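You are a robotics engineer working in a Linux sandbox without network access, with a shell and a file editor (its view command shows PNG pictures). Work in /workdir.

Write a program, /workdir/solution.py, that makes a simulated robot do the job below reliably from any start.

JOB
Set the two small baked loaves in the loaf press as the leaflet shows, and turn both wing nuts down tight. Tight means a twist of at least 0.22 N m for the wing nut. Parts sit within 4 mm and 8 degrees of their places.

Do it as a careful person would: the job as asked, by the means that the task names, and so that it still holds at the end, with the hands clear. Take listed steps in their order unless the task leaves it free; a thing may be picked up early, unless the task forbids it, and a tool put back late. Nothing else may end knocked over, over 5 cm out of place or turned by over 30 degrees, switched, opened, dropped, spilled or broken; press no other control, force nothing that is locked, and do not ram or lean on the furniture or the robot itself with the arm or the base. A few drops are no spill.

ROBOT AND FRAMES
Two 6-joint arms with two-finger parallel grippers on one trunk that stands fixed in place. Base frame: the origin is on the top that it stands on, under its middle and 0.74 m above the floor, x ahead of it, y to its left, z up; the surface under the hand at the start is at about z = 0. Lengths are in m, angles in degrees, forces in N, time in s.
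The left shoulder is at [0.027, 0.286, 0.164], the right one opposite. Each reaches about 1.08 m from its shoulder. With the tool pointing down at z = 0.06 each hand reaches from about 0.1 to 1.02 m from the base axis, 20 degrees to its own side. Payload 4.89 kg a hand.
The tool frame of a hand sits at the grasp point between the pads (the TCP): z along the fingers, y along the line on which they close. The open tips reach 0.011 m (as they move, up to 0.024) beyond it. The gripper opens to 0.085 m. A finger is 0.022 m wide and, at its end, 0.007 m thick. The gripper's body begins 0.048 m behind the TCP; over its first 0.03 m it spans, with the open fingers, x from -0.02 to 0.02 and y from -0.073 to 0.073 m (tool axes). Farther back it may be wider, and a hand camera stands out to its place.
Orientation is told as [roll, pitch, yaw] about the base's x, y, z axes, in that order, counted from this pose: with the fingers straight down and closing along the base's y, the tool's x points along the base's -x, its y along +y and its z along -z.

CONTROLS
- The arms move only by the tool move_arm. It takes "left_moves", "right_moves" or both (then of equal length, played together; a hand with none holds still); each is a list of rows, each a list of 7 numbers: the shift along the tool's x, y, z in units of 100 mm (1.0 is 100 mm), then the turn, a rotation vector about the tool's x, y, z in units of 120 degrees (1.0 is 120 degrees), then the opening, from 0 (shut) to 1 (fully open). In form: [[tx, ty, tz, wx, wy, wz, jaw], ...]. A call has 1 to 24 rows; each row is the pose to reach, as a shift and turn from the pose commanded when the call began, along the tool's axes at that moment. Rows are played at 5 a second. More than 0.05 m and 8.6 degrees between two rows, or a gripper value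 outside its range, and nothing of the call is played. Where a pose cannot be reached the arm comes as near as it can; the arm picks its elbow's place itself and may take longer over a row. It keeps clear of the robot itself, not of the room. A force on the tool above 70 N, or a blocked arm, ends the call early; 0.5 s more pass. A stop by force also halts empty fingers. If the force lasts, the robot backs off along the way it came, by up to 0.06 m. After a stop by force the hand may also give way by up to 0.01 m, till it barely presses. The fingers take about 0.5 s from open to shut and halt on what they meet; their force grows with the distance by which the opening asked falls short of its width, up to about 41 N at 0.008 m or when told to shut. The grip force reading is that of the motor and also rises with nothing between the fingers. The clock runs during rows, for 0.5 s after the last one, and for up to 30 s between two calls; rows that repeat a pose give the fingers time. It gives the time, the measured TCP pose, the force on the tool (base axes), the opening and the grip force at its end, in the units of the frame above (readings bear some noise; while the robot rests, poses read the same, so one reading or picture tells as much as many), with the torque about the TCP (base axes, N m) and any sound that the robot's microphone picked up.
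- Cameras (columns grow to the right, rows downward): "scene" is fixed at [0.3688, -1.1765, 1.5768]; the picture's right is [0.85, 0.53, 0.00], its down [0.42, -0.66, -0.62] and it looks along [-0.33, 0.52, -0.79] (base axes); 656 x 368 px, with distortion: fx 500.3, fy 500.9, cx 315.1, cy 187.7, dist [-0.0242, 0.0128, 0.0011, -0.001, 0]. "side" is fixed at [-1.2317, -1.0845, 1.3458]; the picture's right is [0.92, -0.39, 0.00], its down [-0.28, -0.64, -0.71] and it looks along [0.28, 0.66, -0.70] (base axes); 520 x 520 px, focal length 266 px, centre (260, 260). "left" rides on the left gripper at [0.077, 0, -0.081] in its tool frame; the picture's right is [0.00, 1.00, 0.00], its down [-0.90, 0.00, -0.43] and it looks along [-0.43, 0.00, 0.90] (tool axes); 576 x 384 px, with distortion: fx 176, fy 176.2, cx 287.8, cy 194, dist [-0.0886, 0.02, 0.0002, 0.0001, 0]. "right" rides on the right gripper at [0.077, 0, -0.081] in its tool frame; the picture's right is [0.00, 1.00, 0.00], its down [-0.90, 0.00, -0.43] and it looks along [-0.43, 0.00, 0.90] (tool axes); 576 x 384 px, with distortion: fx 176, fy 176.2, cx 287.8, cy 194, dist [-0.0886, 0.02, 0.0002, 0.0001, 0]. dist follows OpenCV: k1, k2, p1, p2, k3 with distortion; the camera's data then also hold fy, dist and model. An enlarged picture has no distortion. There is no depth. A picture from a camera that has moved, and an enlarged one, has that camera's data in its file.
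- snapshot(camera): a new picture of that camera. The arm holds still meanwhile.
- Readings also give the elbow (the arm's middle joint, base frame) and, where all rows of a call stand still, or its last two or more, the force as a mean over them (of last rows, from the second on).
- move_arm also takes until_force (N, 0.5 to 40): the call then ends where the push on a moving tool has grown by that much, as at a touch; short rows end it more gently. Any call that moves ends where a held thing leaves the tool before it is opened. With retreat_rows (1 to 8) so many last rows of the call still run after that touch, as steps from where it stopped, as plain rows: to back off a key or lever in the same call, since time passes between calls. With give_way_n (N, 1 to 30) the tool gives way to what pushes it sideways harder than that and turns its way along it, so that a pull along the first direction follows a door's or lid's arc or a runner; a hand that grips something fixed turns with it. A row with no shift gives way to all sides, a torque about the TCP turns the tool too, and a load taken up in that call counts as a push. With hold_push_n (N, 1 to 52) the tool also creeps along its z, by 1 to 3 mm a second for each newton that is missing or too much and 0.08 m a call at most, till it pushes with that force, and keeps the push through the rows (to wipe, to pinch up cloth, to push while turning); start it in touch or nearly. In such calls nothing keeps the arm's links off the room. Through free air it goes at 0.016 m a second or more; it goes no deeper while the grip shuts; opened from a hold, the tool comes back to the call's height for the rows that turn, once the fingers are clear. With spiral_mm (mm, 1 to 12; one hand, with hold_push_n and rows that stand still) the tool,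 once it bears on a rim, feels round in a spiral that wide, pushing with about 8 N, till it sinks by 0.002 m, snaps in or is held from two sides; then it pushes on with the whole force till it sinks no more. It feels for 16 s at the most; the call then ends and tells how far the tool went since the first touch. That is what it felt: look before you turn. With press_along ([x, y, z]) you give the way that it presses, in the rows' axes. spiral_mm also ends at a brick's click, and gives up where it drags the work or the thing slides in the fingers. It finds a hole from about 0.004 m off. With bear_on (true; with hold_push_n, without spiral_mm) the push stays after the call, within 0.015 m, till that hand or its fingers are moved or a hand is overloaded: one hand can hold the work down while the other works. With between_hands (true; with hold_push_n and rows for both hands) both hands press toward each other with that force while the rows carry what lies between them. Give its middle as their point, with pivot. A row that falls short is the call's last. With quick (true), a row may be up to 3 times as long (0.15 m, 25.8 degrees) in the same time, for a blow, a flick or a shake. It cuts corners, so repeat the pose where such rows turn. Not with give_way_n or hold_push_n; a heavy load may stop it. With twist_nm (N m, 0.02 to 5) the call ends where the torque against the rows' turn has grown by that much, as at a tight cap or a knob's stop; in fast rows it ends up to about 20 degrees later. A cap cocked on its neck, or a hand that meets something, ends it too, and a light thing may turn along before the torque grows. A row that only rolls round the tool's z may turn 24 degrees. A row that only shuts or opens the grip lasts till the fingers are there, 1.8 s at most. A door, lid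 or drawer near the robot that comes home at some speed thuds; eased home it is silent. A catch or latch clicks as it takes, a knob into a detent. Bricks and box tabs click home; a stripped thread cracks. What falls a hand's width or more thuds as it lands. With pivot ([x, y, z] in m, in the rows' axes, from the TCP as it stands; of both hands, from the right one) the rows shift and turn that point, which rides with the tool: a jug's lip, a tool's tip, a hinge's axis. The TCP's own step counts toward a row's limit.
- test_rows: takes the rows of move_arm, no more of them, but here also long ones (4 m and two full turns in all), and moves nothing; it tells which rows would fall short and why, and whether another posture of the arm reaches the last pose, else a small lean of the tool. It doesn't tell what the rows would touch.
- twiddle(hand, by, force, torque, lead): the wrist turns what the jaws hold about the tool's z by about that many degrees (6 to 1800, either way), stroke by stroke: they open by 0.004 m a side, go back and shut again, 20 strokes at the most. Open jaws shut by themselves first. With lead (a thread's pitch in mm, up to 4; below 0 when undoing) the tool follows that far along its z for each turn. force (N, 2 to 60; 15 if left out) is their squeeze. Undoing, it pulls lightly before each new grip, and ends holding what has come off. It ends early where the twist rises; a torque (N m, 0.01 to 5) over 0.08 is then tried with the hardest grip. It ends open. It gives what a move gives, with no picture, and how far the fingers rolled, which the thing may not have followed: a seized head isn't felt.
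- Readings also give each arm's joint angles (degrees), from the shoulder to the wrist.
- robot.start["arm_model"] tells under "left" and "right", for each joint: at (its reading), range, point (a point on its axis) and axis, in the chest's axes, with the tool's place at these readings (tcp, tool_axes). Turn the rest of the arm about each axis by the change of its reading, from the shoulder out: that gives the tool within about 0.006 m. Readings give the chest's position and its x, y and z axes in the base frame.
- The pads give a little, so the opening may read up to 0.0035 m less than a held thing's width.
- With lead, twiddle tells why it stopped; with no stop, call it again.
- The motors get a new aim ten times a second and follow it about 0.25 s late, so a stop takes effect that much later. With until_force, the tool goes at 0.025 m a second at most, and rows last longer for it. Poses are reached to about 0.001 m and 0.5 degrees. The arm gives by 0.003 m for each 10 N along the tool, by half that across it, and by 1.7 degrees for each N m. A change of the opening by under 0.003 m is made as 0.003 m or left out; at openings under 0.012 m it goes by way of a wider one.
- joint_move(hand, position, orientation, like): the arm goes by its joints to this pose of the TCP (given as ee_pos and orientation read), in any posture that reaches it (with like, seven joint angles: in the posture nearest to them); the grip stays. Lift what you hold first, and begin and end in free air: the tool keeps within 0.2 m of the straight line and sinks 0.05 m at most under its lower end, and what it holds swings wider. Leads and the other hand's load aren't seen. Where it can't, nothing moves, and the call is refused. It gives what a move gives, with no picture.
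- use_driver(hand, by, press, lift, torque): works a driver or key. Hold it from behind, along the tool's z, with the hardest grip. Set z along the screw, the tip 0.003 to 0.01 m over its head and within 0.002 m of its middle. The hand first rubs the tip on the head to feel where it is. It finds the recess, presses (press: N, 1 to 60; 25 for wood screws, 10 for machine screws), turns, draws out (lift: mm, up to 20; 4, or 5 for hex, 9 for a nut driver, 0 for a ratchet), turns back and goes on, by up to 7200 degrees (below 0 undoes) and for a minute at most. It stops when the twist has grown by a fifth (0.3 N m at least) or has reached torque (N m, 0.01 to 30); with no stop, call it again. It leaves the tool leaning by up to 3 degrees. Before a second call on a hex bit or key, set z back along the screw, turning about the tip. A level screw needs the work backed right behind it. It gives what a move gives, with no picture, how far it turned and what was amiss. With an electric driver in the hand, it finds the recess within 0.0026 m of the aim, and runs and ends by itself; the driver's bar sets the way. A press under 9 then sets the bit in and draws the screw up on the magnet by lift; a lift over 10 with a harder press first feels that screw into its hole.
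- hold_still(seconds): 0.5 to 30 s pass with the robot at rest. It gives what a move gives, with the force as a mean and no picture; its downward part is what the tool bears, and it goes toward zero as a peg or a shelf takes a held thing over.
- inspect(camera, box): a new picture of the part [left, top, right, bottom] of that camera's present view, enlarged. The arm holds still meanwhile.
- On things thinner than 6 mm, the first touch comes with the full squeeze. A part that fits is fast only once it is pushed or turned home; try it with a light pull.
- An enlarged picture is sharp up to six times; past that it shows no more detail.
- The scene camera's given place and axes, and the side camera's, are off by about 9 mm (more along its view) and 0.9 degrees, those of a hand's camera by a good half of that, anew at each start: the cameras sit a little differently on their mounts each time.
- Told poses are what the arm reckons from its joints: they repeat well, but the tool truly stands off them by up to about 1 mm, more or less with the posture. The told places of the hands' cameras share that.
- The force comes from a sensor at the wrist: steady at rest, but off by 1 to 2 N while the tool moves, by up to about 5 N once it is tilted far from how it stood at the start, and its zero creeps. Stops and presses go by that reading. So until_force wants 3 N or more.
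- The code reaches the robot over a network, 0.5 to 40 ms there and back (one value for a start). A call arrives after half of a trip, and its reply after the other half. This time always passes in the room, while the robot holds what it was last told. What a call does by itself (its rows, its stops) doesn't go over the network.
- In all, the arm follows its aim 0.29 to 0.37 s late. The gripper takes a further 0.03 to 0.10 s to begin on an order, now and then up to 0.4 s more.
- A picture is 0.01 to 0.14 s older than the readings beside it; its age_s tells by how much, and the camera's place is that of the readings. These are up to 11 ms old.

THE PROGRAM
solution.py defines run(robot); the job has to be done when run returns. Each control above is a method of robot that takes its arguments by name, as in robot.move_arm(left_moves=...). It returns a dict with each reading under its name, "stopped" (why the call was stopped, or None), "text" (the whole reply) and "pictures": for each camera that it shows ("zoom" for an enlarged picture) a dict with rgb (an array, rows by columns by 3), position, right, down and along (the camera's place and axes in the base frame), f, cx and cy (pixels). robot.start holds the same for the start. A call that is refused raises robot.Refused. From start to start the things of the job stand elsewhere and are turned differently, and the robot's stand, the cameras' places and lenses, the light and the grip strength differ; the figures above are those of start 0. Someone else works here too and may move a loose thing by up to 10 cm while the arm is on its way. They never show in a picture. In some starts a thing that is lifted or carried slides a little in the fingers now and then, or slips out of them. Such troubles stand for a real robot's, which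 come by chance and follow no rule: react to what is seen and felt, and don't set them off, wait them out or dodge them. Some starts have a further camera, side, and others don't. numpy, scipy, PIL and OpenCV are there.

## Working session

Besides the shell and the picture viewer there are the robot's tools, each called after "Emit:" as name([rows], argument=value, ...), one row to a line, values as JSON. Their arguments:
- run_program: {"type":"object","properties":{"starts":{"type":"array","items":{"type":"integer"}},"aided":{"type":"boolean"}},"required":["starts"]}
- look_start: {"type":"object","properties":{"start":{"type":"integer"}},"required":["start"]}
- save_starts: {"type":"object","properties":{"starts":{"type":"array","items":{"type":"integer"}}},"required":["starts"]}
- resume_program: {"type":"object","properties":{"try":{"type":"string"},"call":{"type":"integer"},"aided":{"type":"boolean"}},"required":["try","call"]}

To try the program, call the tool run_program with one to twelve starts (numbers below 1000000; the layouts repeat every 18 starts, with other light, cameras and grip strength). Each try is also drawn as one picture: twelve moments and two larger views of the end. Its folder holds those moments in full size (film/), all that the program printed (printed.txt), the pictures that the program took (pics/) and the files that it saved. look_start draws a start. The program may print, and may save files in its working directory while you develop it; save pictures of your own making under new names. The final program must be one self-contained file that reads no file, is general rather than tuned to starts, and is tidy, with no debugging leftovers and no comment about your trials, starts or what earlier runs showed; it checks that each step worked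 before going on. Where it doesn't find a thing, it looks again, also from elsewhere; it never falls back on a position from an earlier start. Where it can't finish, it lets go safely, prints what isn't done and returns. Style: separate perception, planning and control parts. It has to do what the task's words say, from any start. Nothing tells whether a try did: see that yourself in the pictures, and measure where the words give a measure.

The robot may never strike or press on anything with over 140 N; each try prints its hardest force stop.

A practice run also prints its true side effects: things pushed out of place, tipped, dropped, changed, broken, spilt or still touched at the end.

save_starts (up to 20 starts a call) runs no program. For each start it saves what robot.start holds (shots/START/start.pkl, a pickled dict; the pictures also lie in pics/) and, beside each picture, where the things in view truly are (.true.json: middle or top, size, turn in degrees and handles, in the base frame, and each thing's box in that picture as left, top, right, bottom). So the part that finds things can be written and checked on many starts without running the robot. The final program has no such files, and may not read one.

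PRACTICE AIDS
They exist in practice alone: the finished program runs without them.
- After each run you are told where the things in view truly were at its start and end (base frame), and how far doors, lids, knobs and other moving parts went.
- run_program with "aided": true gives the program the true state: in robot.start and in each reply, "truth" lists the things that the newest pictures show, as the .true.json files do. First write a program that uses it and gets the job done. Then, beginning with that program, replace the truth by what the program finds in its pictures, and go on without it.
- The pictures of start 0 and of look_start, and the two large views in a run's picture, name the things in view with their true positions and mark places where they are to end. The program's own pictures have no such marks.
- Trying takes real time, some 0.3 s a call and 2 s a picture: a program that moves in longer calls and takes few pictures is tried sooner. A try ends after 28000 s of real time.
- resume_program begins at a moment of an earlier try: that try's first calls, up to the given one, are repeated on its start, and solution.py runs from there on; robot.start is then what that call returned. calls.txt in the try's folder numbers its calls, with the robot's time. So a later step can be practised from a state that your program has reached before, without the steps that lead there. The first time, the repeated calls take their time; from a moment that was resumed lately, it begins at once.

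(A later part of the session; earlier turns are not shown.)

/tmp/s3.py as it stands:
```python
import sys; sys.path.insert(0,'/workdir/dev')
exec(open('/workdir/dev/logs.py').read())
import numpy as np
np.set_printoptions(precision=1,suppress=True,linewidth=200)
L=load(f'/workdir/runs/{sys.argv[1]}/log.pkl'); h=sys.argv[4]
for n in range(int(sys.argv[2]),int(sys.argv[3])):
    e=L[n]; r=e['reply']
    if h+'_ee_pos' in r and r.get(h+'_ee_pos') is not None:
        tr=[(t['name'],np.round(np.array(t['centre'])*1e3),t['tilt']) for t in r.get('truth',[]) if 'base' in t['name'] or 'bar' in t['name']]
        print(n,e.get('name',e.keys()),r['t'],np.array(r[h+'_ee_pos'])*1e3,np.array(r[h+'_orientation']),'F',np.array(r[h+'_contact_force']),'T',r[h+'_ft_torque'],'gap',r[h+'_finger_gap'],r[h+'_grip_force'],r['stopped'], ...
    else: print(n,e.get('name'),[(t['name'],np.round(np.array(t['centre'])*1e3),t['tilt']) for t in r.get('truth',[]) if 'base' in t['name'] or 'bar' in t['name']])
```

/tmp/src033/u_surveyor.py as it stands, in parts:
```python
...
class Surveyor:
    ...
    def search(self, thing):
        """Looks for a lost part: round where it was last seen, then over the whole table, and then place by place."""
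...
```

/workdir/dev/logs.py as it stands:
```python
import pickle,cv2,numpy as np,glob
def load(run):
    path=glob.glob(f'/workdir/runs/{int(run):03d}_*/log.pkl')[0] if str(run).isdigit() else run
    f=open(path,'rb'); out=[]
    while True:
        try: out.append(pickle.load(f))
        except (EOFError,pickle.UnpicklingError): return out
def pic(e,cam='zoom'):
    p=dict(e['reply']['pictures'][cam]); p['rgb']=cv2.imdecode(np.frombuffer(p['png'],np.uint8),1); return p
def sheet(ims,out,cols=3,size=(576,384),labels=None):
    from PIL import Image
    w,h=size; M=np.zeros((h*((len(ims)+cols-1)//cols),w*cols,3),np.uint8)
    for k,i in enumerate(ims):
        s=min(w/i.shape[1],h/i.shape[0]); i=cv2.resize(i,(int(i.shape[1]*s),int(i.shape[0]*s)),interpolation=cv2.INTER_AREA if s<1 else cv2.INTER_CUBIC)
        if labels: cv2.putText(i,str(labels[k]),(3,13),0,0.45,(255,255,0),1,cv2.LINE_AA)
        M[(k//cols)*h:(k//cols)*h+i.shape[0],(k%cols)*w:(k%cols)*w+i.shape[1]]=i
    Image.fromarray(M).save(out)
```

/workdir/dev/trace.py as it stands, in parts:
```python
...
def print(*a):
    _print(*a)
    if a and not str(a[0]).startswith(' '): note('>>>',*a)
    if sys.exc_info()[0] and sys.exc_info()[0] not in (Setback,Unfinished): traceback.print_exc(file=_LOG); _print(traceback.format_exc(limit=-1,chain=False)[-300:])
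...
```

View /tmp/s.png

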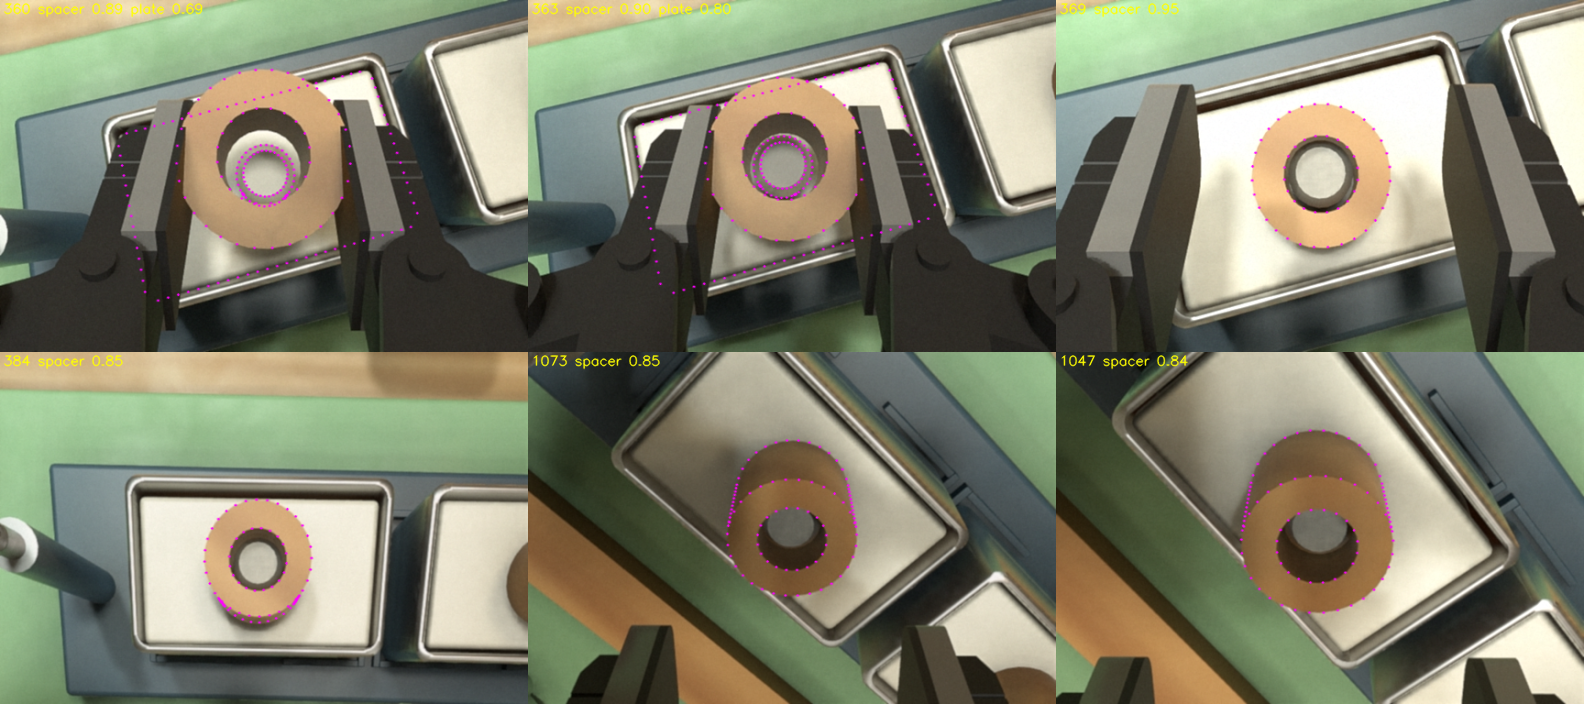

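```bash
cd /workdir && cp runs/033_start133/finds.pkl data/033_start133.pkl && LIST=1 python3 dev/fe.py 033_start133 | head -30; cat dev/fv.py; cat src/d_kinds.py | sed -n 1,135p
```

```text
033_start133.pkl 0 survey all 4 
033_start133.pkl 1 _search_round spacer 2 ['spacer']
033_start133.pkl 2 _examine spacer 3 ['spacer']
033_start133.pkl 3 refresh all 4 
033_start133.pkl 4 _examine spacer 3 ['spacer']
033_start133.pkl 5 _search_round spacer 2 ['spacer']
033_start133.pkl 6 _examine spacer 3 ['spacer']
033_start133.pkl 7 _search_round spacer 2 ['spacer']
033_start133.pkl 8 _search_round spacer 2 ['spacer']
033_start133.pkl 9 _examine spacer 3 ['spacer']
033_start133.pkl 10 _search_round spacer 2 ['spacer']
033_start133.pkl 11 _search_round spacer 2 ['spacer']
033_start133.pkl 12 _examine spacer 3 ['spacer']
033_start133.pkl 13 _search_round spacer 2 ['spacer']
033_start133.pkl 14 _examine spacer 3 ['spacer']
033_start133.pkl 15 _search_round spacer 2 ['spacer']
033_start133.pkl 16 _search_round spacer 2 ['spacer']
033_start133.pkl 17 refresh all 4 
033_start133.pkl 18 _search_round spacer 2 ['spacer']
033_start133.pkl 19 _search_round spacer 2 ['spacer']
033_start133.pkl 20 _examine spacer 3 ['spacer']
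033_start133.pkl 21 _search_round spacer 2 ['spacer']
033_start133.pkl 22 _examine spacer 3 ['spacer']
033_start133.pkl 23 _search_round spacer 2 ['spacer']
033_start133.pkl 24 _examine spacer 3 ['spacer']
033_start133.pkl 25 _search_round spacer 2 ['spacer']
033_start133.pkl 26 _search_round spacer 2 ['spacer']
033_start133.pkl 27 _examine spacer 3 ['spacer']
033_start133.pkl 28 _search_round spacer 2 ['spacer']
033_start133.pkl 29 refresh all 4 
"""fv.py FILE:i:kind ...: crops of the views round what the finder finds"""
import sys; args=sys.argv[1:]; sys.argv=['x']
exec(open('/workdir/dev/fe.py').read())
ims=[];lab=[]
for a in args:
    f,i,k,*at=a.split(':'); r=list(records(glob.glob(f'/workdir/data/*{f}*.pkl')[0]))[int(i)]; sc,want=mkscene(r); views=mkviews(r); kind=[x for x in KINDS if k in x.name][0]
    log=[]; o=Finder._apart
    def ap(s,fits,ls):
        if s.kind is kind: log[:]=fits
        return o(s,fits,ls)
    Finder._apart=ap; before=[t.pose for t in sc.things]
    Surveyor(type('M',(),dict(load=None)),None,sc)._find_lost(want,views,r['region']); Finder._apart=o
    print(a,[(round(x.score,2),(transform(x.pose,kind.middle)*1e3).round().tolist(),round(angle(x.pose[:3,2],EZ))) for x in sorted(log,key=lambda x:-x.score)[:5]])
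    print('   true',[((v[1]*1e3).round().tolist(),v[3]) for v in truth_of(r).values() if v[0]==kind.name])
    ts=[t for t,b in zip(sc.things,before) if t.kind is kind and t.pose is not None and (t.pose is not b or t.lost)]
    c=np.array([float(x) for x in at[0].split(',')])/1e3 if at else ts[-1].middle
    for v in views:
        p,d=v.project(c); R=(kind.radius+.025)*v.f/d
        if not v.covers(p): continue
        M=np.array([[150/R,0,150-p[0]*150/R],[0,150/R,150-p[1]*150/R]]); im=cv2.warpAffine(v.rgb,M,(300,300),flags=cv2.INTER_CUBIC)
        for t in ts:
            P=transform(t.pose,kind.shape.outline(transform(inverse(t.pose),v.eye))[0])
            for u in v.project(P)[0]@M[:,:2].T+M[:,2]: cv2.circle(im,tuple(np.round(u*8).astype(int)),6,(255,0,255),-1,cv2.LINE_AA,3)
        ims.append(im); lab.append(a[4:22])
sheet(ims,'/tmp/s.png',cols=4 if len(ims)<13 else 5,size=(300,300),labels=lab)


def box_solid(length, width, bottom, top, x=0.0, y=0.0, radius=0.0):
    return Solid(shift(x * MM, y * MM, (bottom + top) / 2 * MM), MM * np.array([length, width, top - bottom]) / 2, radius * MM)


def drum_solid(diameter, bottom, top, x=0.0):
    return box_solid(diameter, diameter, bottom, top, x, radius=diameter / 2)


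@dataclass
class Rest:
    """A way in which a part can lie on a level floor."""
    tip: np.ndarray         # its turn from upright
    period: float           # the turn about the vertical that brings it to the same look
    usual: bool = True
    rolls: bool = False     # whether it may also have rolled about its own z
    raised: float = 0.0     # the height of a holder under it

    @property
    def tilt(self):
        return angle(self.tip[:3, 2], EZ)


@dataclass
class Kind:
    name: str
    count: int
    material: str
    shape: Shape
    solids: list
    rests: list
    turns: int              # how many turns about its z leave it looking the same
    least_score: float      # a right fit to a close view scores more than this
    flips: bool = False     # whether it is the same upside down
    yaw_step: float = 15.0  # how finely its turn has to be guessed before a fit
    walls: Shape = None     # if it is hollow
    colour_level: float = 0.7  # the share of its height at which its colour shows best from above
    teeters: tuple = ()     # tilts from which it falls upright, for standing it up with a less steep hand

    def __post_init__(self):
        corners = self.shape.corners
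        self.middle = (corners.min(0) + corners.max(0)) / 2
        self.radius = np.linalg.norm(corners - self.middle, axis=1).max()
        self.skin = np.vstack([corners, self.shape.samples[:, :3]])
        self.surface = sparse(np.vstack([self.skin, self.shape.face_points()]), np.clip(self.radius / 14, 2 * MM, 7 * MM))
        self.centre = np.average([solid.frame[:3, 3] for solid in self.solids], 0, [solid.half.prod() for solid in self.solids])  # of its mass
        self.flip = shift(z=2 * self.middle[2]) @ turn(EX, 180)
        flips = [np.eye(4), self.flip][:1 + self.flips]
        self.symmetries = np.array([turn(EZ, 360 * k / self.turns) @ flip for flip in flips for k in range(self.turns)])

    @property
    def is_round(self):
        return self.turns > 2

    @property
    def landings(self):
        """The ways in which it may be let go on a level floor."""
        return [rest for rest in self.rests if rest.usual and not rest.raised] + [Rest(tip, 360) for tip in self.teeters]

    def landed(self, T):
        """The pose in which it comes to rest when it is let go on a level floor."""
        if not any(5 < angle(T[:3, 2], EZ) < angle(tip[:3, 2], EZ) + 10 for tip in self.teeters):
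            return T
        points = transform(T, self.skin)
        pivot = points[points[:, 2].argmin()]
        return shift(*pivot) @ aligning(T[:3, 2], EZ) @ shift(*-pivot) @ T

    def is_alike(self, A, B):
        """Whether it looks about the same in two poses."""
        return any(distance(A, T) < 4 * MM and turn_between(A, T) < 10 for T in B @ self.symmetries)

    def lying(self, rest, yaw):
        """Its pose in a rest with its middle at the origin."""
        return turn(EZ, yaw) @ rest.tip @ shift(*-self.middle)


UPRIGHT = np.eye(4)
BASE = Kind("base", 1, "blue", base_shape(),
            [box_solid(290, 100, 0, SEAT_Z)] + [box_solid(*ridge) for ridge in RIDGES]
            + [drum_solid(*size, x) for x in (-STUD_X, STUD_X) for size in ((15, SEAT_Z, SHOULDER_Z), (8, SHOULDER_Z, STUD_TOP_Z))],
            [Rest(UPRIGHT, 180)], turns=2, least_score=0.38, yaw_step=3)
BAR = Kind("bar", 1, "wood", bar_shape(), [box_solid(284, 32, 0, 14)],
           [Rest(UPRIGHT, 180), Rest(turn(EX, 90), 180, usual=False)], turns=2, least_score=0.55, flips=True, yaw_step=2)
MOULD = Kind("mould", 2, "grey", mould_shape(),
             [box_solid(91.5, 2.5, 0, 54, y=y) for y in (-27.5, 27.5)]
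             + [box_solid(2.5, 57.5, 0, 54, x=x) for x in (-44.5, 44.5)] + [box_solid(91.5, 57.5, 0, 3)],
             [Rest(UPRIGHT, 180), Rest(turn(EX, 180), 180, usual=False)]
             + [Rest(turn(axis, tip), 180, usual=False) for axis in (EX, EY) for tip in (-90, 90)],
             turns=2, least_score=0.38, yaw_step=7.5, walls=mould_walls(), colour_level=1)
PLATE = Kind("plate", 2, "grey", plate_shape(), [box_solid(83, 49, 0, 8), drum_solid(16, 8, 29)],
             [Rest(UPRIGHT, 180), Rest(turn(EX, 131), 360, usual=False), Rest(turn(EY, 149), 360, usual=False),
              Rest(turn(EX, 180), 180, usual=False)], turns=2, least_score=0.4, yaw_step=7.5, teeters=(turn(EX, 50), turn(EY, 60)))
LOAF = Kind("loaf", 2, "crust", Shape(3 * MM).add_solid(block(82, 48, 0, 40, inset=5.5), 5.5 * MM, creases=False),
            [box_solid(82, 48, 0, 40, radius=5)],
            [Rest(UPRIGHT, 180), Rest(turn(EX, 90), 180, usual=False), Rest(turn(EY, 90), 180, usual=False)],
            turns=2, least_score=0.33, flips=True, yaw_step=7.5)
SPACER = Kind("spacer", 2, "wood", tube_shape(32, 17.3, 30, 2.5 * MM), [drum_solid(32, 0, 30)],
              [Rest(UPRIGHT, 0), Rest(turn(EX, 90), 180, rolls=True)], turns=24, least_score=0.5, flips=True, yaw_step=22.5)
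WASHER = Kind("washer", 2, "grey", tube_shape(24, 8.8, 4, 2 * MM), [drum_solid(24, 0, 4)],
              [Rest(UPRIGHT, 0, raised=8 * MM), Rest(UPRIGHT, 0)], turns=24, least_score=0.5, flips=True)
NUT = Kind("wing nut", 2, "grey", nut_shape(), [drum_solid(17, 0, 12), box_solid(42, 3.7, 4, 21)],
           [Rest(UPRIGHT, 180), Rest(turn(EX, 90), 360, rolls=True), Rest(turn(EX, 124), 360, usual=False)],
           turns=2, least_score=0.52, yaw_step=20, teeters=(turn(EX, 26),))
KINDS = (BASE, BAR, MOULD, PLATE, LOAF, SPACER, WASHER, NUT)

BOARD_SHAPE = Shape(12 * MM).add_solid(block(680, 310, 0, 12, inset=1), 1 * MM, creases=False)
BOARD_SOLID = box_solid(680, 310, 0, 12)
PEG_SOLID = drum_solid(13, 12, 25)
LEAFLET_SHAPE = Shape(12 * MM).add_solid(block(420, 326, -0.5, 0.5, y=163), creases=False)
LEAFLET_SOLID = box_solid(424, 332, -150, 4, y=163)
LEAFLET_BEHIND_BOARD = shift(y=0.164) @ turn(EX, 54)


@dataclass(eq=False)
class Thing:
    kind: Kind
    pose: np.ndarray = None  # where it is, or was last seen
    lost: bool = False
    placed: bool = False
    refuted: tuple = ()      # poses in which a close look has not shown it

    @property
    def middle(self):
        return transform(self.pose, self.kind.middle)

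    def resting_belief(self):
        """How far a closer look may correct the pose of the part where it rests."""
        upright, lying = abs(self.pose[2, 2]) > 0.9995, abs(self.pose[2, 2]) < 0.03
        if upright or lying:
            return resting_belief(self.pose, True, lying and any(rest.rolls for rest in self.kind.rests), 3 * MM)
        return belief([3 * MM, 3 * MM, 0.4 * MM], [1.5, 1.5, 5])

    def solids(self):
        return [solid.at(self.pose) for solid in self.kind.solids]
```

```bash
cd /workdir && python3 dev/fv.py 033_start133:1:spacer:197,-57,97 033_start133:2:spacer:197,-57,97 033_start133:6:spacer:197,-57,97 033_start133:3:spacer:197,-57,97
```

```text
033_start133:1:spacer:197,-57,97 [(np.float64(0.5), [196.0, -56.0, 102.0], 6), (np.float64(0.36), [289.0, -119.0, 43.0], 86), (np.float64(0.28), [95.0, -201.0, 24.0], 93), (np.float64(0.23), [285.0, 85.0, 44.0], 87), (np.float64(0.19), [289.0, 50.0, 43.0], 90)]
   true [([197.0, -58.0, 142.0], 1), ([196.0, 47.0, 97.0], 0), ([197.0, -57.0, 124.0], 1), ([197.0, -57.0, 97.0], 0)]
033_start133:2:spacer:197,-57,97 [(np.float64(0.4), [190.0, -57.0, 120.0], 96), (np.float64(0.19), [242.0, -56.0, 48.0], 86), (np.float64(-0.03), [244.0, -67.0, 30.0], 84), (np.float64(-0.03), [244.0, -50.0, 29.0], 86), (np.float64(-0.08), [214.0, -57.0, 27.0], 0)]
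   true [([197.0, -57.0, 97.0], 0), ([196.0, 47.0, 97.0], 0)]
033_start133:6:spacer:197,-57,97 [(np.float64(0.41), [198.0, -54.0, 98.0], 91), (np.float64(0.19), [242.0, -52.0, 45.0], 84), (np.float64(-0.01), [244.0, -65.0, 29.0], 86), (np.float64(-0.07), [214.0, -56.0, 27.0], 0)]
   true [([197.0, -57.0, 97.0], 0), ([196.0, 47.0, 97.0], 0)]
033_start133:3:spacer:197,-57,97 [(np.float64(0.7), [208.0, -65.0, 113.0], 2), (np.float64(0.28), [602.0, 225.0, 16.0], 91), (np.float64(0.23), [97.0, -328.0, 20.0], 85), (np.float64(0.14), [194.0, -476.0, 16.0], 90), (np.float64(0.05), [100.0, -500.0, 17.0], 85)]
   true [([197.0, -57.0, 97.0], 0), ([196.0, 47.0, 97.0], 0)]
```

View /tmp/s.png

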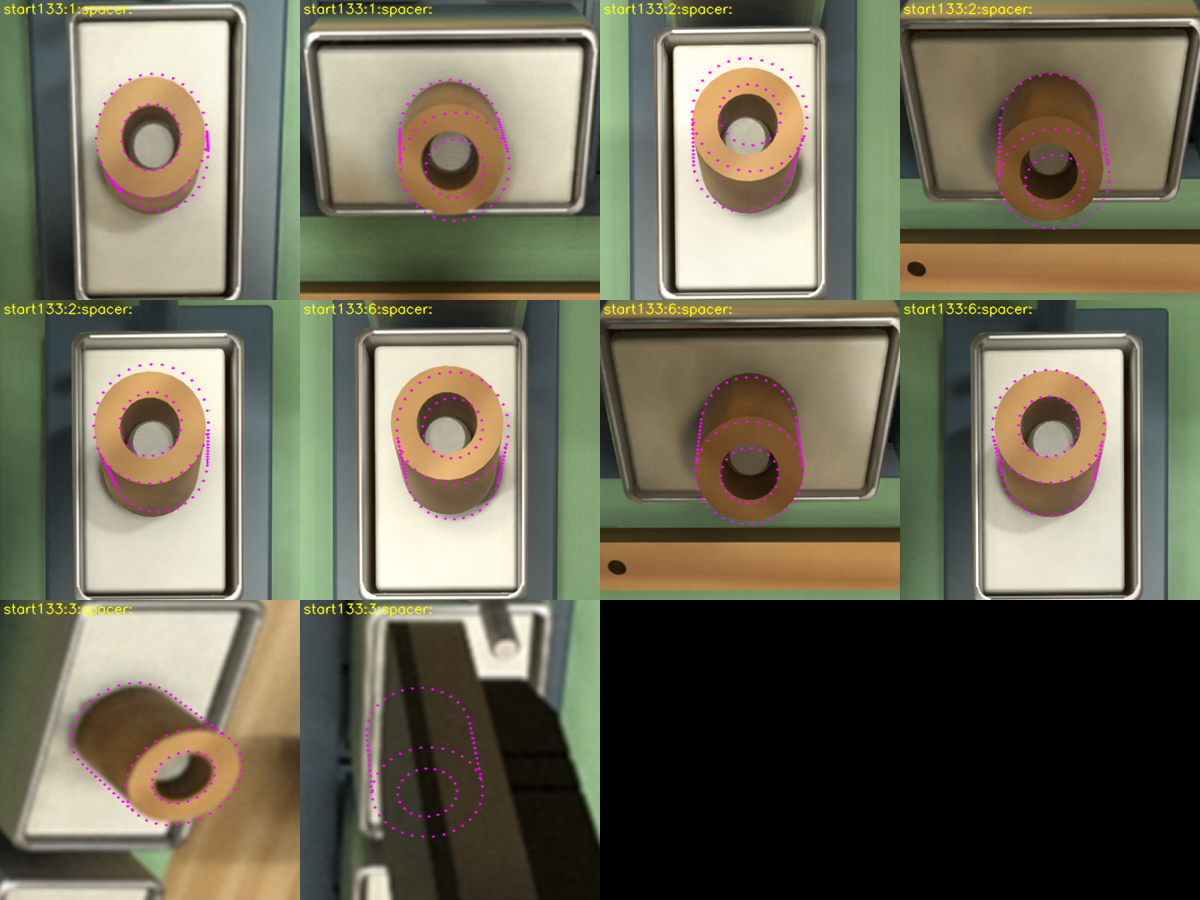

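```bash
cd /workdir && for r in 129 133 136 137; do echo == $r; grep -B5 "wing nut is not between" runs/033_start$r/notes.txt | grep -v "cannot play" | cut -c1-150; done; echo == 128; grep -B6 -A3 "do not agree" runs/033_start128/notes.txt | cut -c1-170
```

```text
== 129
  670 #551   fit refit wing nut 0.61 seen1.00 d [-2.6  1.7 -0.6 -6.6 -3.5 -3.9] err[-0.2 -0.1  0.6] yaw-3.7 tilt89.4/90
  674 #553   feel False left [ 0.4 -0.3  0.5] dF [-0.4 -0.6  0. ]
  675 #555   fit refit wing nut 0.79 seen1.00 d [ 0.4 -0.1  0.  -7.5 -6.4  3.4] err[-0.3  0.2  0.5] yaw-0.1 tilt90.2/90
  675 #555   fit refit wing nut 0.74 seen1.00 d [-0.2 -0.3 -0.1 -0.2  0.4 -0.2] err[-0.4 -0.1  0.4] yaw-0.2 tilt90.7/90
  681 #560   held gap 41.6 N 38.3 F [ 0.5  0.2 -0.4]
  683 #563 >>> Setback: a wing nut is not between the fingers.
== 133
 1424 #1211   fit refit wing nut 0.69 seen1.00 d [-0.6 -0.8  0.   0.   0.1  0.5] err[-1.2  0.3  0.1] yaw0.1 tilt0.1/0
 1428 #1213   feel False left [-0.3  0.1  0.6] dF [ 0.  -0.1 -0.3]
 1429 #1215   fit refit wing nut 0.77 seen1.00 d [ 0.1 -0.3  0.   0.   0.1 -0.2] err[-1.   0.   0.2] yaw-0.1 tilt0.1/0
 1429 #1215   fit refit wing nut 0.72 seen1.00 d [-0.2  0.1  0.1  0.   0.1  0.2] err[-1.2  0.2  0.3] yaw0.1 tilt0.2/0
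 1435 #1220   held gap 42.0 N 40.6 F [-0.6  1.1  0.1]
 1438 #1223 >>> Setback: a wing nut is not between the fingers.
== 136
  743 #643   fit refit wing nut 0.65 seen1.00 d [ -2.8   0.5   0.   -5.  -16.4   0.7] err[-0.2 -0.5  0.5] yaw0.3 tilt90.3/90
  747 #645   feel False left [ 0.  -0.1  0.5] dF [-0.2 -0.1 -0.1]
  748 #647   fit refit wing nut 0.73 seen1.00 d [-0.1 -0.1  0.1 -0.   0.5 -0.6] err[-0.2 -0.7  0.5] yaw-0.2 tilt90.4/90
  748 #647   fit refit wing nut 0.69 seen1.00 d [ 0.1  0.2  0.2 -0.  -0.4  0.4] err[-0.2 -0.5  0.7] yaw0.1 tilt90.3/90
  754 #652   held gap 41.6 N 28.1 F [ 0.3 -0.5 -0.5]
  760 #655 >>> Setback: a wing nut is not between the fingers.
--
 1046 #824 PICK wing nut right [423.3 -48.9  19.8] cost 1.8+0.9+2.8 tilt 34/64 STAGE
 1052 #828   fit refit wing nut 0.77 seen1.00 d [-0.3  0.6  0.   0.4  0.   0.1] err[ 0.   0.7 -0.2] yaw0.4 tilt124.3/124
 1056 #830   feel False left [ 0.  -1.4 -0.1] dF [ 0.1 -0.1  0.4]
 1057 #832   fit refit wing nut 0.82 seen1.00 d [ 0.2 -0.5  0.4  0.1  0.1 -0.4] err[0.2 0.2 0.2] yaw0.1 tilt124.4/124
 1057 #832   fit refit wing nut 0.79 seen1.00 d [-0.   0.   0.   0.   0.3  0.6] err[0.2 0.3 0.2] yaw0.6 tilt124.6/124
 1062 #836 >>> Setback: a wing nut is not between the fingers.
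== 137
  587 #480   fit _measure_hold wing nut 0.72 seen0.99 d [-0.1  0.2  0.   0.1  0.  -0.2] err[ 0.5 -0.1  0.2] yaw-0.1 tilt27.1/26
  587 #480   in hand d [-0.   0.2 -0.1 -0.2 -0.1  0. ]
  590 #483   fit _measure_hold wing nut 0.72 seen0.99 d [ 0.  -0.   0.  -0.   0.2  0. ] err[-0.   0.2  0.1] yaw0.1 tilt26.0/25
  590 #483   in hand d [ 0.  -0.  -0.  -0.   0.2 -0.2]
  593 #485   feel True left [ 0.2 -0.3  1.5] dF [ 0.   0.1 -0.1]
  593 #485 >>> Setback: a wing nut is not between the fingers.
== 128
   70 #59 >>> Setback: the left camera's views do not agree.
  150 #139 SURVEYED [] [array([-2.7,  1.5,  1.3]), array([ 5.5,  0.1, -1.4])]
  150 #140 PICK wing nut right [345.1 -88.7  20.3] cost 0.0+1.1+2.6 tilt 0/64 STAGE
  185 #144   fit refit wing nut 0.76 seen1.00 d [ 0.1 -0.2  0.  -0.3 -0.3  0.3] err[-0.8  0.2 -0.6] yaw-0.2 tilt90.5/90
```

```bash
cd /workdir && sed -n 130,350p src/p_planner.py
```

```text
    hand: str
    grip: Grip
    pick: Stance
    trail: np.ndarray  # the poses that the base would pass if it stayed level on the board

    @property
    def cost(self):
        return self.grip.cost + self.pick.cost

    @property
    def tools(self):
        return shift(z=Planner.FIRST_LIFT) @ self.trail @ self.grip.tool


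def trail_towards(T, goal):
    """The level poses of a base that is swung about its rear end towards a goal for its front post, and then drawn up to it."""
    rear = BASE.solids[0].half[0]
    foot, post = transform(T, -rear * EX), transform(goal, STUD_X * MM * EX)
    yaw, pull = heading(T[:3, 0]), max(np.hypot(*(post - foot)[:2]) - rear - STUD_X * MM, 0)
    swung = (heading(post - foot) - yaw + 180) % 360 - 180
    stages = [(share * swung, 0) for share in eased(abs(swung) / 3)] + [(swung, share * pull) for share in eased(pull / 0.015)]
    return np.array([shift(*foot[:2], post[2]) @ turn(EZ, yaw + a) @ shift(x=rear + way) for a, way in [(0, 0)] + stages])


class Planner:
    """Chooses the hand, the grip and the poses with which a part gets to its seat."""
    PICK_RISE, FIRST_LIFT, PLACE_RISE = 0.07, 0.02, 0.025
    SPARES = ((14 * MM, 0.0), (7 * MM, 1.5))  # how much wider the jaws may open, at what cost
    RELEASE_SPARE = 9 * MM
    CHOICES = 12

    def __init__(self, router):
        self.router, self.scene = router, router.scene

    def _best_stance(self, reach, grip, frame, variants, spare, rise, up=None):
        """The handiest way to hold a part whose pose is any of the variants within a frame, or None."""
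        tools = frame @ variants @ grip.tool
        usable = (tools[:, 2, 2] < 0.2) & (np.abs(tools[:, 2, 1]) < 0.6)
        if not usable.any():
            return None
        variants, tools = variants[usable], tools[usable]
        ups = unit(EZ - tools[:, 2:3, 1] * tools[:, :3, 1]) if up is None else np.tile(up, (len(tools), 1))
        costs = (np.degrees(np.arccos(np.clip(-tools[:, 2, 2], -1, 1))) / 40) ** 2
        costs += np.abs(tools[:, 1, 3] - reach.kinematics.points[0, 1]) ** 2
        tightest = np.full(len(tools), Room.FAR)
        opening = grip.opening(spare)
        for height, gap in ((0, grip.width), (0, opening), (10 * MM, opening), (0.5 * rise, opening), (rise, opening)):
            alive = np.flatnonzero(np.isfinite(costs))
            if len(alive) == 0:
                return None
            poses = tools[alive]
            poses[:, :3, 3] += height * ups[alive]
            angles, clearance = reach.check(poses, gap)
            costs[alive] += 0.15 * ((angles[:, 4] - 90) / 60) ** 4 + 0.1 * (angles[:, 5] / 165) ** 8
            costs[alive[clearance < (1.5 * MM if height else -MM)]] = np.inf
            if height:
                tightest[alive] = np.minimum(tightest[alive], clearance)
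        costs += 3 * np.clip(1 - tightest / (10 * MM), 0, 1) ** 2
        k = costs.argmin()
        return Stance(costs[k], tools[k], variants[k], rise * ups[k], opening) if np.isfinite(costs[k]) else None

    def as_gripped(self, kind, T, grip):
        """A part's pose as the fingers go by it: a fallen wing nut counts as lying on the floor with its wings level."""
        if grip.fallen is None:
            return T
        axes, middle = turn(EZ, heading(T[:3, 2]) + 90) @ turn(EX, grip.fallen), transform(T, kind.middle)
        return self.scene.heap(self.scene.of_kind(kind)).level(kind, shift(*middle) @ axes @ shift(*-kind.middle))

    def taking(self, reach, kind, T, grip):
        """The best stance for taking a part that rests at a pose, or None."""
        tilt = angle(T[:3, 2], EZ)
        if kind is NUT and abs(tilt - (grip.fallen or 0)) > (45 if grip.fallen is None else 17):
            return None
        for spare, cost in self.SPARES:
            stance = self._best_stance(reach, grip, self.as_gripped(kind, T, grip), kind.symmetries, spare, self.PICK_RISE)
            if stance:
                stance.cost += cost
                return stance
        return None

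    def leaving(self, reach, seat, grip):
        """The best stance for leaving a part at a seat."""
        release = seat.release_height(grip)
        return self._best_stance(reach, grip, seat.pose @ shift(z=release), seat.variants, self.RELEASE_SPARE,
                                 seat.entry - release + self.PLACE_RISE, seat.pose[:3, 2])

    def transfers(self, thing, seats, without=()):
        """All the ways of bringing a part straight to one of the seats, the best first."""
        found = []
        for hand in HANDS:
            reach = self.router.reach(hand, [thing, *without])
            for grip in GRIPS[thing.kind.name]:
                pick = self.taking(reach, thing.kind, thing.pose, grip)
                for seat in seats if pick else ():
                    place = self.leaving(reach, seat, grip)
                    if place:
                        found.append(Transfer(thing, seat, hand, grip, pick, place))
        return sorted(found, key=lambda transfer: transfer.cost)

    def spots(self, thing, rest, yaws, room, reserved=()):
        """Seats on the board with room round them for a part, the nearest to its present place first."""
        kind, half = thing.kind, BOARD_SOLID.half
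        grid = np.array([(x, y, 2 * half[2]) for x in np.arange(-half[0], half[0], 0.01) for y in np.arange(-half[1], half[1], 0.01)])
        solids, found = [*self.scene.furniture(), *self.scene.bodies([thing]), *reserved], []
        for yaw in yaws:
            lying = kind.lying(rest, yaw)
            points = load_balls(kind, lying)[:, :3]
            lying, points = moved(lying, -EZ * points[:, 2].min()), points[points[:, 2] < points[:, 2].min() + 0.03][::3]
            cells = grid[(np.abs(grid[:, :2]) + np.abs(points[:, :2]).max(0) < half[:2] + 0.1 * kind.radius).all(1)]
            outlines = transform(self.scene.board, cells[:, None] + points * [1, 1, 0] + 0.005 * EZ)
            gaps = np.min([solid.distances(outlines.reshape(-1, 3)) for solid in solids], 0).reshape(outlines.shape[:2]).min(1)
            turned = min(turn_between(self.scene.board @ lying @ symmetry, thing.pose) for symmetry in kind.symmetries)
            costs = np.linalg.norm(transform(self.scene.board, cells) - thing.middle, axis=1) / 0.1 + turned / 60
            costs += 4 * np.clip(1 - gaps / room, 0, 1) ** 2
            found += [(costs[k], cells[k], lying) for k in np.argsort(costs)[:40:10] if gaps[k] > 6 * MM]
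        return [Seat(kind, None, self.scene.board @ shift(*cell), entry=0.0, release=0.5 * MM, any_turn=kind.is_round or kind is NUT,
                     ways=lying @ kind.symmetries) for _, cell, lying in sorted(found, key=lambda entry: entry[0])]

    def dumps(self, thing):
        """Seats on the board at which a part may just be got out of the hand."""
        for rest in thing.kind.landings:
            yield from self.spots(thing, rest, np.arange(0, max(rest.period, 1), 30), 0.06)[:24]

    def is_steady(self, T):
        """Whether a base with this pose lies level, with its studs over what carries it."""
        studs = transform(T, [(side * STUD_X * MM, 0, 0) for side in (-1, 1)] + [(0, side * 0.03, 0) for side in (-1, 1)])
        return bool(np.abs(self.scene.floor().heights(studs) - studs[:, 2]).max() < 2.5 * MM)

    def level_places(self, base):
        return self.spots(base, BASE.rests[0], np.arange(0, 180, 7.5), 0.035)[:30]

    def lifts(self, base, places):
        """Transfers of the whole base to one of the places."""
        for seat in places:
            yield from (transfer for transfer in self.transfers(base, [seat])[:2] if transfer.cost < 3)

    def drags(self, base, places, cost):
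        """Drags that begin a series after which the base lies steady near one of the places; the shorter series first."""
        for count, seat in itertools.product((1, 2, 3), places):
            for goal in sorted(seat.pose @ seat.variants, key=lambda T: turn_between(T, base.pose)):
                yield from sorted((drag for end in BASE.symmetries for drag in self._drags_to(base, base.pose, goal, end, count)), key=cost)

    def _drags_to(self, base, start, goal, end, count):
        """The drags by one end that leave the base steady, if so many are made towards a goal by its ends in turn."""
        trail, post = trail_towards(start @ end, goal @ end), shift(x=STUD_X * MM)
        if distance(*trail[[0, -1]] @ post) < 0.012 or (count == 1 and not self.is_steady(trail[-1])):
            return
        outline = np.vstack([BASE.skin[BASE.skin[:, 2] < SEAT_Z * MM] + rise * EZ for rise in (-0.01, 0)])
        room = Room(self.scene.furniture() + self.scene.bodies([base]), ())
        gaps = room.clearance(placed_balls(trail, outline), np.zeros(len(outline)), floor=-1.0)
        if gaps.min() < min(6 * MM, gaps[0] - MM):
            return
        if count > 1 and not any(self._drags_to(base, trail[-1], goal @ end, turn(EZ, 180), count - 1)):
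            return
        for hand, grip in itertools.product(HANDS, POST_GRIPS):
            reach = self.router.reach(hand, [base])
            drag = Drag(base, hand, grip, self._best_stance(reach, grip, start, end[None], 0.025, self.PICK_RISE), trail)
            if drag.pick and reach.check(np.array([*drag.tools, trail[-1] @ grip.tool]), drag.pick.opening)[1].min() > 5 * MM:
                yield drag

    def removals(self, thing, rests, reserved=(), most=8):
        """Transfers that bring a part to a free spot, for one rest after the other."""
        for rest in rests:
            spots = self.spots(thing, rest, np.arange(0, max(rest.period, 1), 45), 0.09, reserved)[:32]
            yield from sorted(self.transfers(thing, spots), key=lambda first: first.cost + 0.03 * spots.index(first.seat))[:most]

    def stagings(self, thing, seats):
        """Pairs of transfers that bring a part to a free spot, and from there to one of the seats."""
        kind, found = thing.kind, []
        for first in self.removals(thing, kind.landings):
            staged = Thing(kind, first.outcome)
            found += [(first, second) for second in self.transfers(staged, seats, [thing])[:1]]
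        return found

    def is_clear(self, seat, thing):
        """Whether no other loose part lies in the way into a seat."""
        others = Ground([solid for near in self.scene.known([thing]) if not near.placed for solid in near.solids()])
        return all(others.gap(seat.kind, seat.pose @ shift(z=height)) > 2 * MM for height in (0, seat.entry))

    def awkwardness(self, kind, T, without):
        """How far the best grip that a part allows in a pose is from a plain one from its top."""
        reaches = [self.router.reach(hand, without) for hand in HANDS]
        grips = sorted(GRIPS[kind.name], key=lambda grip: grip.awkwardness)
        return next((grip.awkwardness for grip in grips if any(self.taking(reach, kind, T, grip) for reach in reaches)), np.inf)

    def shifts(self, thing):
        """Transfers for a part that is stuck: its own to where it can be taken better, and those of neighbours that are in the way."""
        kind, now = thing.kind, self.awkwardness(thing.kind, thing.pose, [thing])
        removals = list(self.removals(thing, kind.landings + [rest for rest in kind.rests if not rest.usual], most=None))
        gains = [(now - self.awkwardness(kind, own.outcome, [thing]), own) for own in {own.seat: own for own in removals[::-1]}.values()]
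        gains.sort(key=lambda entry: 0.1 * entry[1].cost - entry[0])
        yield from (own for gain, own in gains[:self.CHOICES] if gain > 0)
        for near in sorted(self.scene.known([thing]), key=lambda near: distance(near.pose, thing.pose)):
            if not near.placed and self.awkwardness(kind, thing.pose, [thing, near]) < now:
                yield from self.removals(near, near.kind.landings)
        yield from (own for gain, own in gains[:self.CHOICES] if gain == 0)

    def choices(self, things, seats, cost):
        """Transfers that get one of the parts on towards one of the seats. Those that end handily there come first."""
        tasks = [(thing, [seat for seat in seats if self.is_clear(seat, thing)]) for thing in things]
        straight_ones = sorted((transfer for task in tasks for transfer in self.transfers(*task)), key=cost)
        yield from [transfer for transfer in straight_ones if transfer.handy][:self.CHOICES]
        staged = sorted((pair for task in tasks for pair in self.stagings(*task)), key=lambda pair: cost(pair[0]) + 2 * pair[1].cost)
        yield from [first for first, second in staged if second.handy][:self.CHOICES]
        yield from [transfer for transfer in straight_ones if not transfer.handy][:self.CHOICES]
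        yield from [first for first, second in staged if not second.handy][:self.CHOICES]
        for thing in things:
            yield from self.shifts(thing)

    def turnings(self, axis, grip, gap, yaws, sweep):
        """The hands and yaws from which a grip has room to turn clockwise about an axis, the best first."""
        found = []
        for hand in HANDS:
            reach = self.router.reach(hand, self.scene.of_kind(NUT))
            for first in yaws:
                tools = np.array([axis @ turn(EZ, yaw) @ grip.tool for yaw in np.linspace(first, first - sweep, 13)])
                angles, clearance = reach.check(tools, gap)
                rolls = angles[:, 5]
                if np.ptp(rolls) < sweep + 5 and clearance.min() > MM:
                    found.append((1e-5 * np.abs(rolls).max() + 0.01 * distance(axis, PARKED[hand]) - clearance.min(), hand, first))
        return [entry[1:] for entry in sorted(found)]
```

```bash
cd /workdir && python3 - <<'E'
import glob,re,collections
st=collections.defaultdict(lambda:[0,0]); per=collections.defaultdict(list)
for f in sorted(glob.glob('runs/0(29|30|33)*'.replace('(29|30|33)','[23][0-9]')+'/notes.txt')):
    if int(f[5:8])<27: continue
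    cur=None
    for l in open(f):
        m=re.search(r'PICK (wing nut|\w+) (\w+) .*tilt (\d+)/(\d+)( STAGE)?',l)
        if m: cur=[m[1],'stage' if m[5] else '',None]
        m=re.search(r'held gap ([\d.]+) N ([\d.]+)',l)
        if m and cur:
            cur[2]=round(float(m[1])/6)*6; key=tuple(cur); st[key][0]+=1
        if 'not between the fingers' in l and cur:
            key=tuple(cur); st[key][1]+=1; per[f[5:-10]].append(cur[0]+('' if cur[2] else '*')); cur=None
for k in sorted(st,key=str): print(k,st[k])
for k,v in per.items(): print(k,v)
E
python3 /tmp/s3.py 033_start129 556 564 right | cut -c1-330;  python3 /tmp/s3.py 033_start133 1216 1224 right | cut -c1-330; python3 /tmp/s3.py 033_start137 482 486 right | cut -c1-330; grep PICK runs/033_start137/notes.txt | tail -5
```

```text
('bar', '', 30) [29, 1]
('base', 'stage', 12) [10, 0]
('base', 'stage', 18) [3, 0]
('base', 'stage', 66) [14, 1]
('base', 'stage', None) [0, 24]
('loaf', '', 72) [80, 2]
('loaf', '', None) [0, 1]
('loaf', 'stage', 42) [1, 1]
('loaf', 'stage', 72) [5, 1]
('mould', '', 60) [84, 5]
('mould', '', None) [0, 1]
('mould', 'stage', 60) [2, 0]
('plate', '', 18) [56, 0]
('spacer', '', 30) [59, 2]
('spacer', 'stage', 30) [4, 0]
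('washer', '', 24) [56, 0]
('wing nut', '', 42) [57, 1]
('wing nut', 'stage', 42) [45, 5]
('wing nut', 'stage', None) [0, 1]
027_start63 ['mould']
027_start66 ['base']
029_start77 ['spacer']
029_start79 ['mould', 'spacer']
029_start89 ['loaf*']
030_start90 ['wing nut']
030_start91 ['base*', 'base*', 'base*', 'base*', 'base*', 'base*', 'base*', 'base*', 'base*', 'base*', 'base*', 'base*', 'base*', 'base*', 'base*', 'base*', 'base*', 'base*', 'base*', 'base*', 'base*', 'base*', 'base*', 'base*']
030_start92 ['loaf']
030_start93 ['loaf']
030_start95 ['mould*']
030_start98 ['mould']
030_start99 ['bar']
032_start123 ['wing nut']
033_start128 ['loaf']
033_start129 ['wing nut']
033_start131 ['mould']
033_start133 ['wing nut']
033_start136 ['mould', 'loaf', 'wing nut', 'wing nut*']
033_start137 ['wing nut']
556 move_arm 677.2 [ 300.3 -258.7  560.8] [ 0.1  0.3 90.1] F [0.  0.  0.2] T [0.02, -0.01, 0.01] gap 0.0256 0.0 None False [('press base', array([250.,  36.,  80.]), 0), ('press bar', array([249.,  35., 119.]), 0)]
557 move_arm 678.4 [ 300.3 -258.7  560.8] [ 0.1  0.3 90.1] F [-0.2 -0.1  0.3] T [0.03, -0.05, 0.01] gap 0.0256 0.1 None False [('press base', array([250.,  36.,  80.]), 0), ('press bar', array([249.,  35., 119.]), 0)]
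558 move_arm 679.4 [ 300.3 -258.7  560.9] [ 0.1  0.3 90.1] F [ 0.  -0.1  0.4] T [0.01, -0.01, 0.01] gap 0.0256 0.1 None False [('press base', array([250.,  36.,  80.]), 0), ('press bar', array([249.,  35., 119.]), 0)]
559 move_arm 680.8 [ 300.4 -258.7  560.8] [ 0.1  0.3 90.1] F [-0.1 -0.2  0.4] T [0.03, -0.03, 0.01] gap 0.0256 0.0 None False [('press base', array([250.,  36.,  80.]), 0), ('press bar', array([249.,  35., 119.]), 0)]
560 test_rows [('press base', array([250.,  36.,  80.]), 0), ('press bar', array([249.,  35., 119.]), 0)]
561 move_arm 682.2 [ 300.3 -258.7  560.8] [ 0.1  0.3 90.1] F [-0.3 -0.1  0.4] T [0.03, -0.05, 0.02] gap 0.0256 0.1 stopped in row 5 (left hand): the held thing left the tool; the commanded pose is now the measured one False [('press base', array([250.,  36.,  80.]), 0), ('press bar', array([249.,  35., 119.]), 0)]
562 hold_still 683.2 [ 300.3 -258.7  560.8] [ 0.1  0.3 90.1] F [-0.2  0.   0.4] T [0.02, -0.04, 0.01] gap 0.0256 0.1 None False [('press base', array([250.,  36.,  80.]), 0), ('press bar', array([249.,  35., 119.]), 0)]
563 move_arm 684.2 [ 300.3 -258.7  560.8] [ 0.1  0.3 90.1] F [-0.4  0.   0.2] T [0.01, -0.06, 0.02] gap 0.0256 0.0 None False [('press base', array([250.,  36.,  80.]), 0), ('press bar', array([249.,  35., 119.]), 0)]
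1216 move_arm 1431.3 [368.6 -60.4  41. ] [0.1 0.4 0.1] F [-0.5  0.9  0.8] T [-0.1, -0.13, 0.04] gap 0.044 0.0 None False [('press base', array([195.,  -4.,  80.]), 0), ('press bar', array([194.,  -4., 119.]), 0)]
1217 move_arm 1432.4 [368.6 -60.4  41.1] [0.1 0.4 0.1] F [-0.4  0.9  1. ] T [-0.09, -0.12, 0.04] gap 0.042 16.7 None False [('press base', array([195.,  -4.,  80.]), 0), ('press bar', array([194.,  -4., 119.]), 0)]
1218 move_arm 1433.5 [368.6 -60.4  41.1] [0.1 0.4 0.1] F [-0.3  1.1  1.2] T [-0.12, -0.1, 0.04] gap 0.042 40.9 None False [('press base', array([195.,  -4.,  80.]), 0), ('press bar', array([194.,  -4., 119.]), 0)]
1219 move_arm 1435.0 [368.8 -60.3  61.2] [-0.3  0.3  0.1] F [-0.6  1.1  0.1] T [-0.13, -0.14, 0.0] gap 0.042 40.6 None False [('press base', array([195.,  -4.,  80.]), 0), ('press bar', array([194.,  -4., 119.]), 0)]
1220 test_rows [('press base', array([195.,  -4.,  80.]), 0), ('press bar', array([194.,  -4., 119.]), 0)]
1221 move_arm 1437.1 [298.4 -81.5 166.3] [ 0.1  0.1 18.2] F [-0.4  1.2  0.8] T [-0.14, -0.1, 0.02] gap 0.0 33.2 stopped in row 8 (right hand): the held thing left the tool; the commanded pose is now the measured one False [('press base', array([195.,  -4.,  80.]), 0), ('press bar', array([194.,  -4., 119.]), 0)]
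1222 hold_still 1438.1 [298.4 -81.5 166.4] [ 0.1  0.1 18.2] F [-0.2  1.4  0.7] T [-0.17, -0.08, 0.02] gap 0.0 33.2 None False [('press base', array([195.,  -4.,  80.]), 0), ('press bar', array([194.,  -4., 119.]), 0)]
1223 move_arm 1439.2 [298.4 -81.5 166.3] [ 0.1  0.1 18.2] F [-0.5  1.4  0.6] T [-0.17, -0.12, 0.02] gap 0.012 0.1 None False [('press base', array([195.,  -4.,  80.]), 0), ('press bar', array([194.,  -4., 119.]), 0)]
482 inspect [('press base', array([245.,  95.,  80.]), 0), ('press bar', array([245.,  95., 119.]), 0)]
483 move_arm 590.8 [ 299.9 -260.2  559.3] [ 0.   0.  90.1] F [ 0.8  0.2 -0.6] T [-0.02, 0.12, -0.01] gap 0.0255 0.1 None False [('press base', array([245.,  95.,  80.]), 0), ('press bar', array([245.,  95., 119.]), 0)]
484 move_arm 592.6 [ 299.9 -260.2  559.3] [ 0.   0.  90.1] F [ 0.7  0.2 -0.3] T [-0.01, 0.11, -0.01] gap 0.0255 0.0 stopped in row 5 (left hand): the force on the tool changed by as much as was asked; the commanded pose now lies on the row's line, as far along as the tool got False [('press base', array([245.,  95.,  80.]), 0), 
485 move_arm 593.7 [ 299.9 -260.2  559.3] [ 0.   0.  90.1] F [ 0.8  0.1 -0.5] T [0.0, 0.12, -0.01] gap 0.0255 0.0 None False [('press base', array([245.,  95.,  80.]), 0), ('press bar', array([245.,  95., 119.]), 0)]
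  502 #432 PICK washer left [420.  180.8  21.8] cost 0.0+0.1+0.2 tilt 0/0 
  534 #463 PICK wing nut left [358.  285.9  20.5] cost 0.0+0.0+2.6 tilt 0/64 STAGE
  625 #529 PICK wing nut left [363.9 327.4  22.7] cost 0.0+0.0+0.0 tilt 0/0 
  683 #563 PICK wing nut right [405.4  15.4  20.2] cost 0.0+0.2+2.8 tilt 0/64 STAGE
  715 #589 PICK wing nut right [380.7  -9.5  21.8] cost 0.0+0.2+0.2 tilt 0/0 
```

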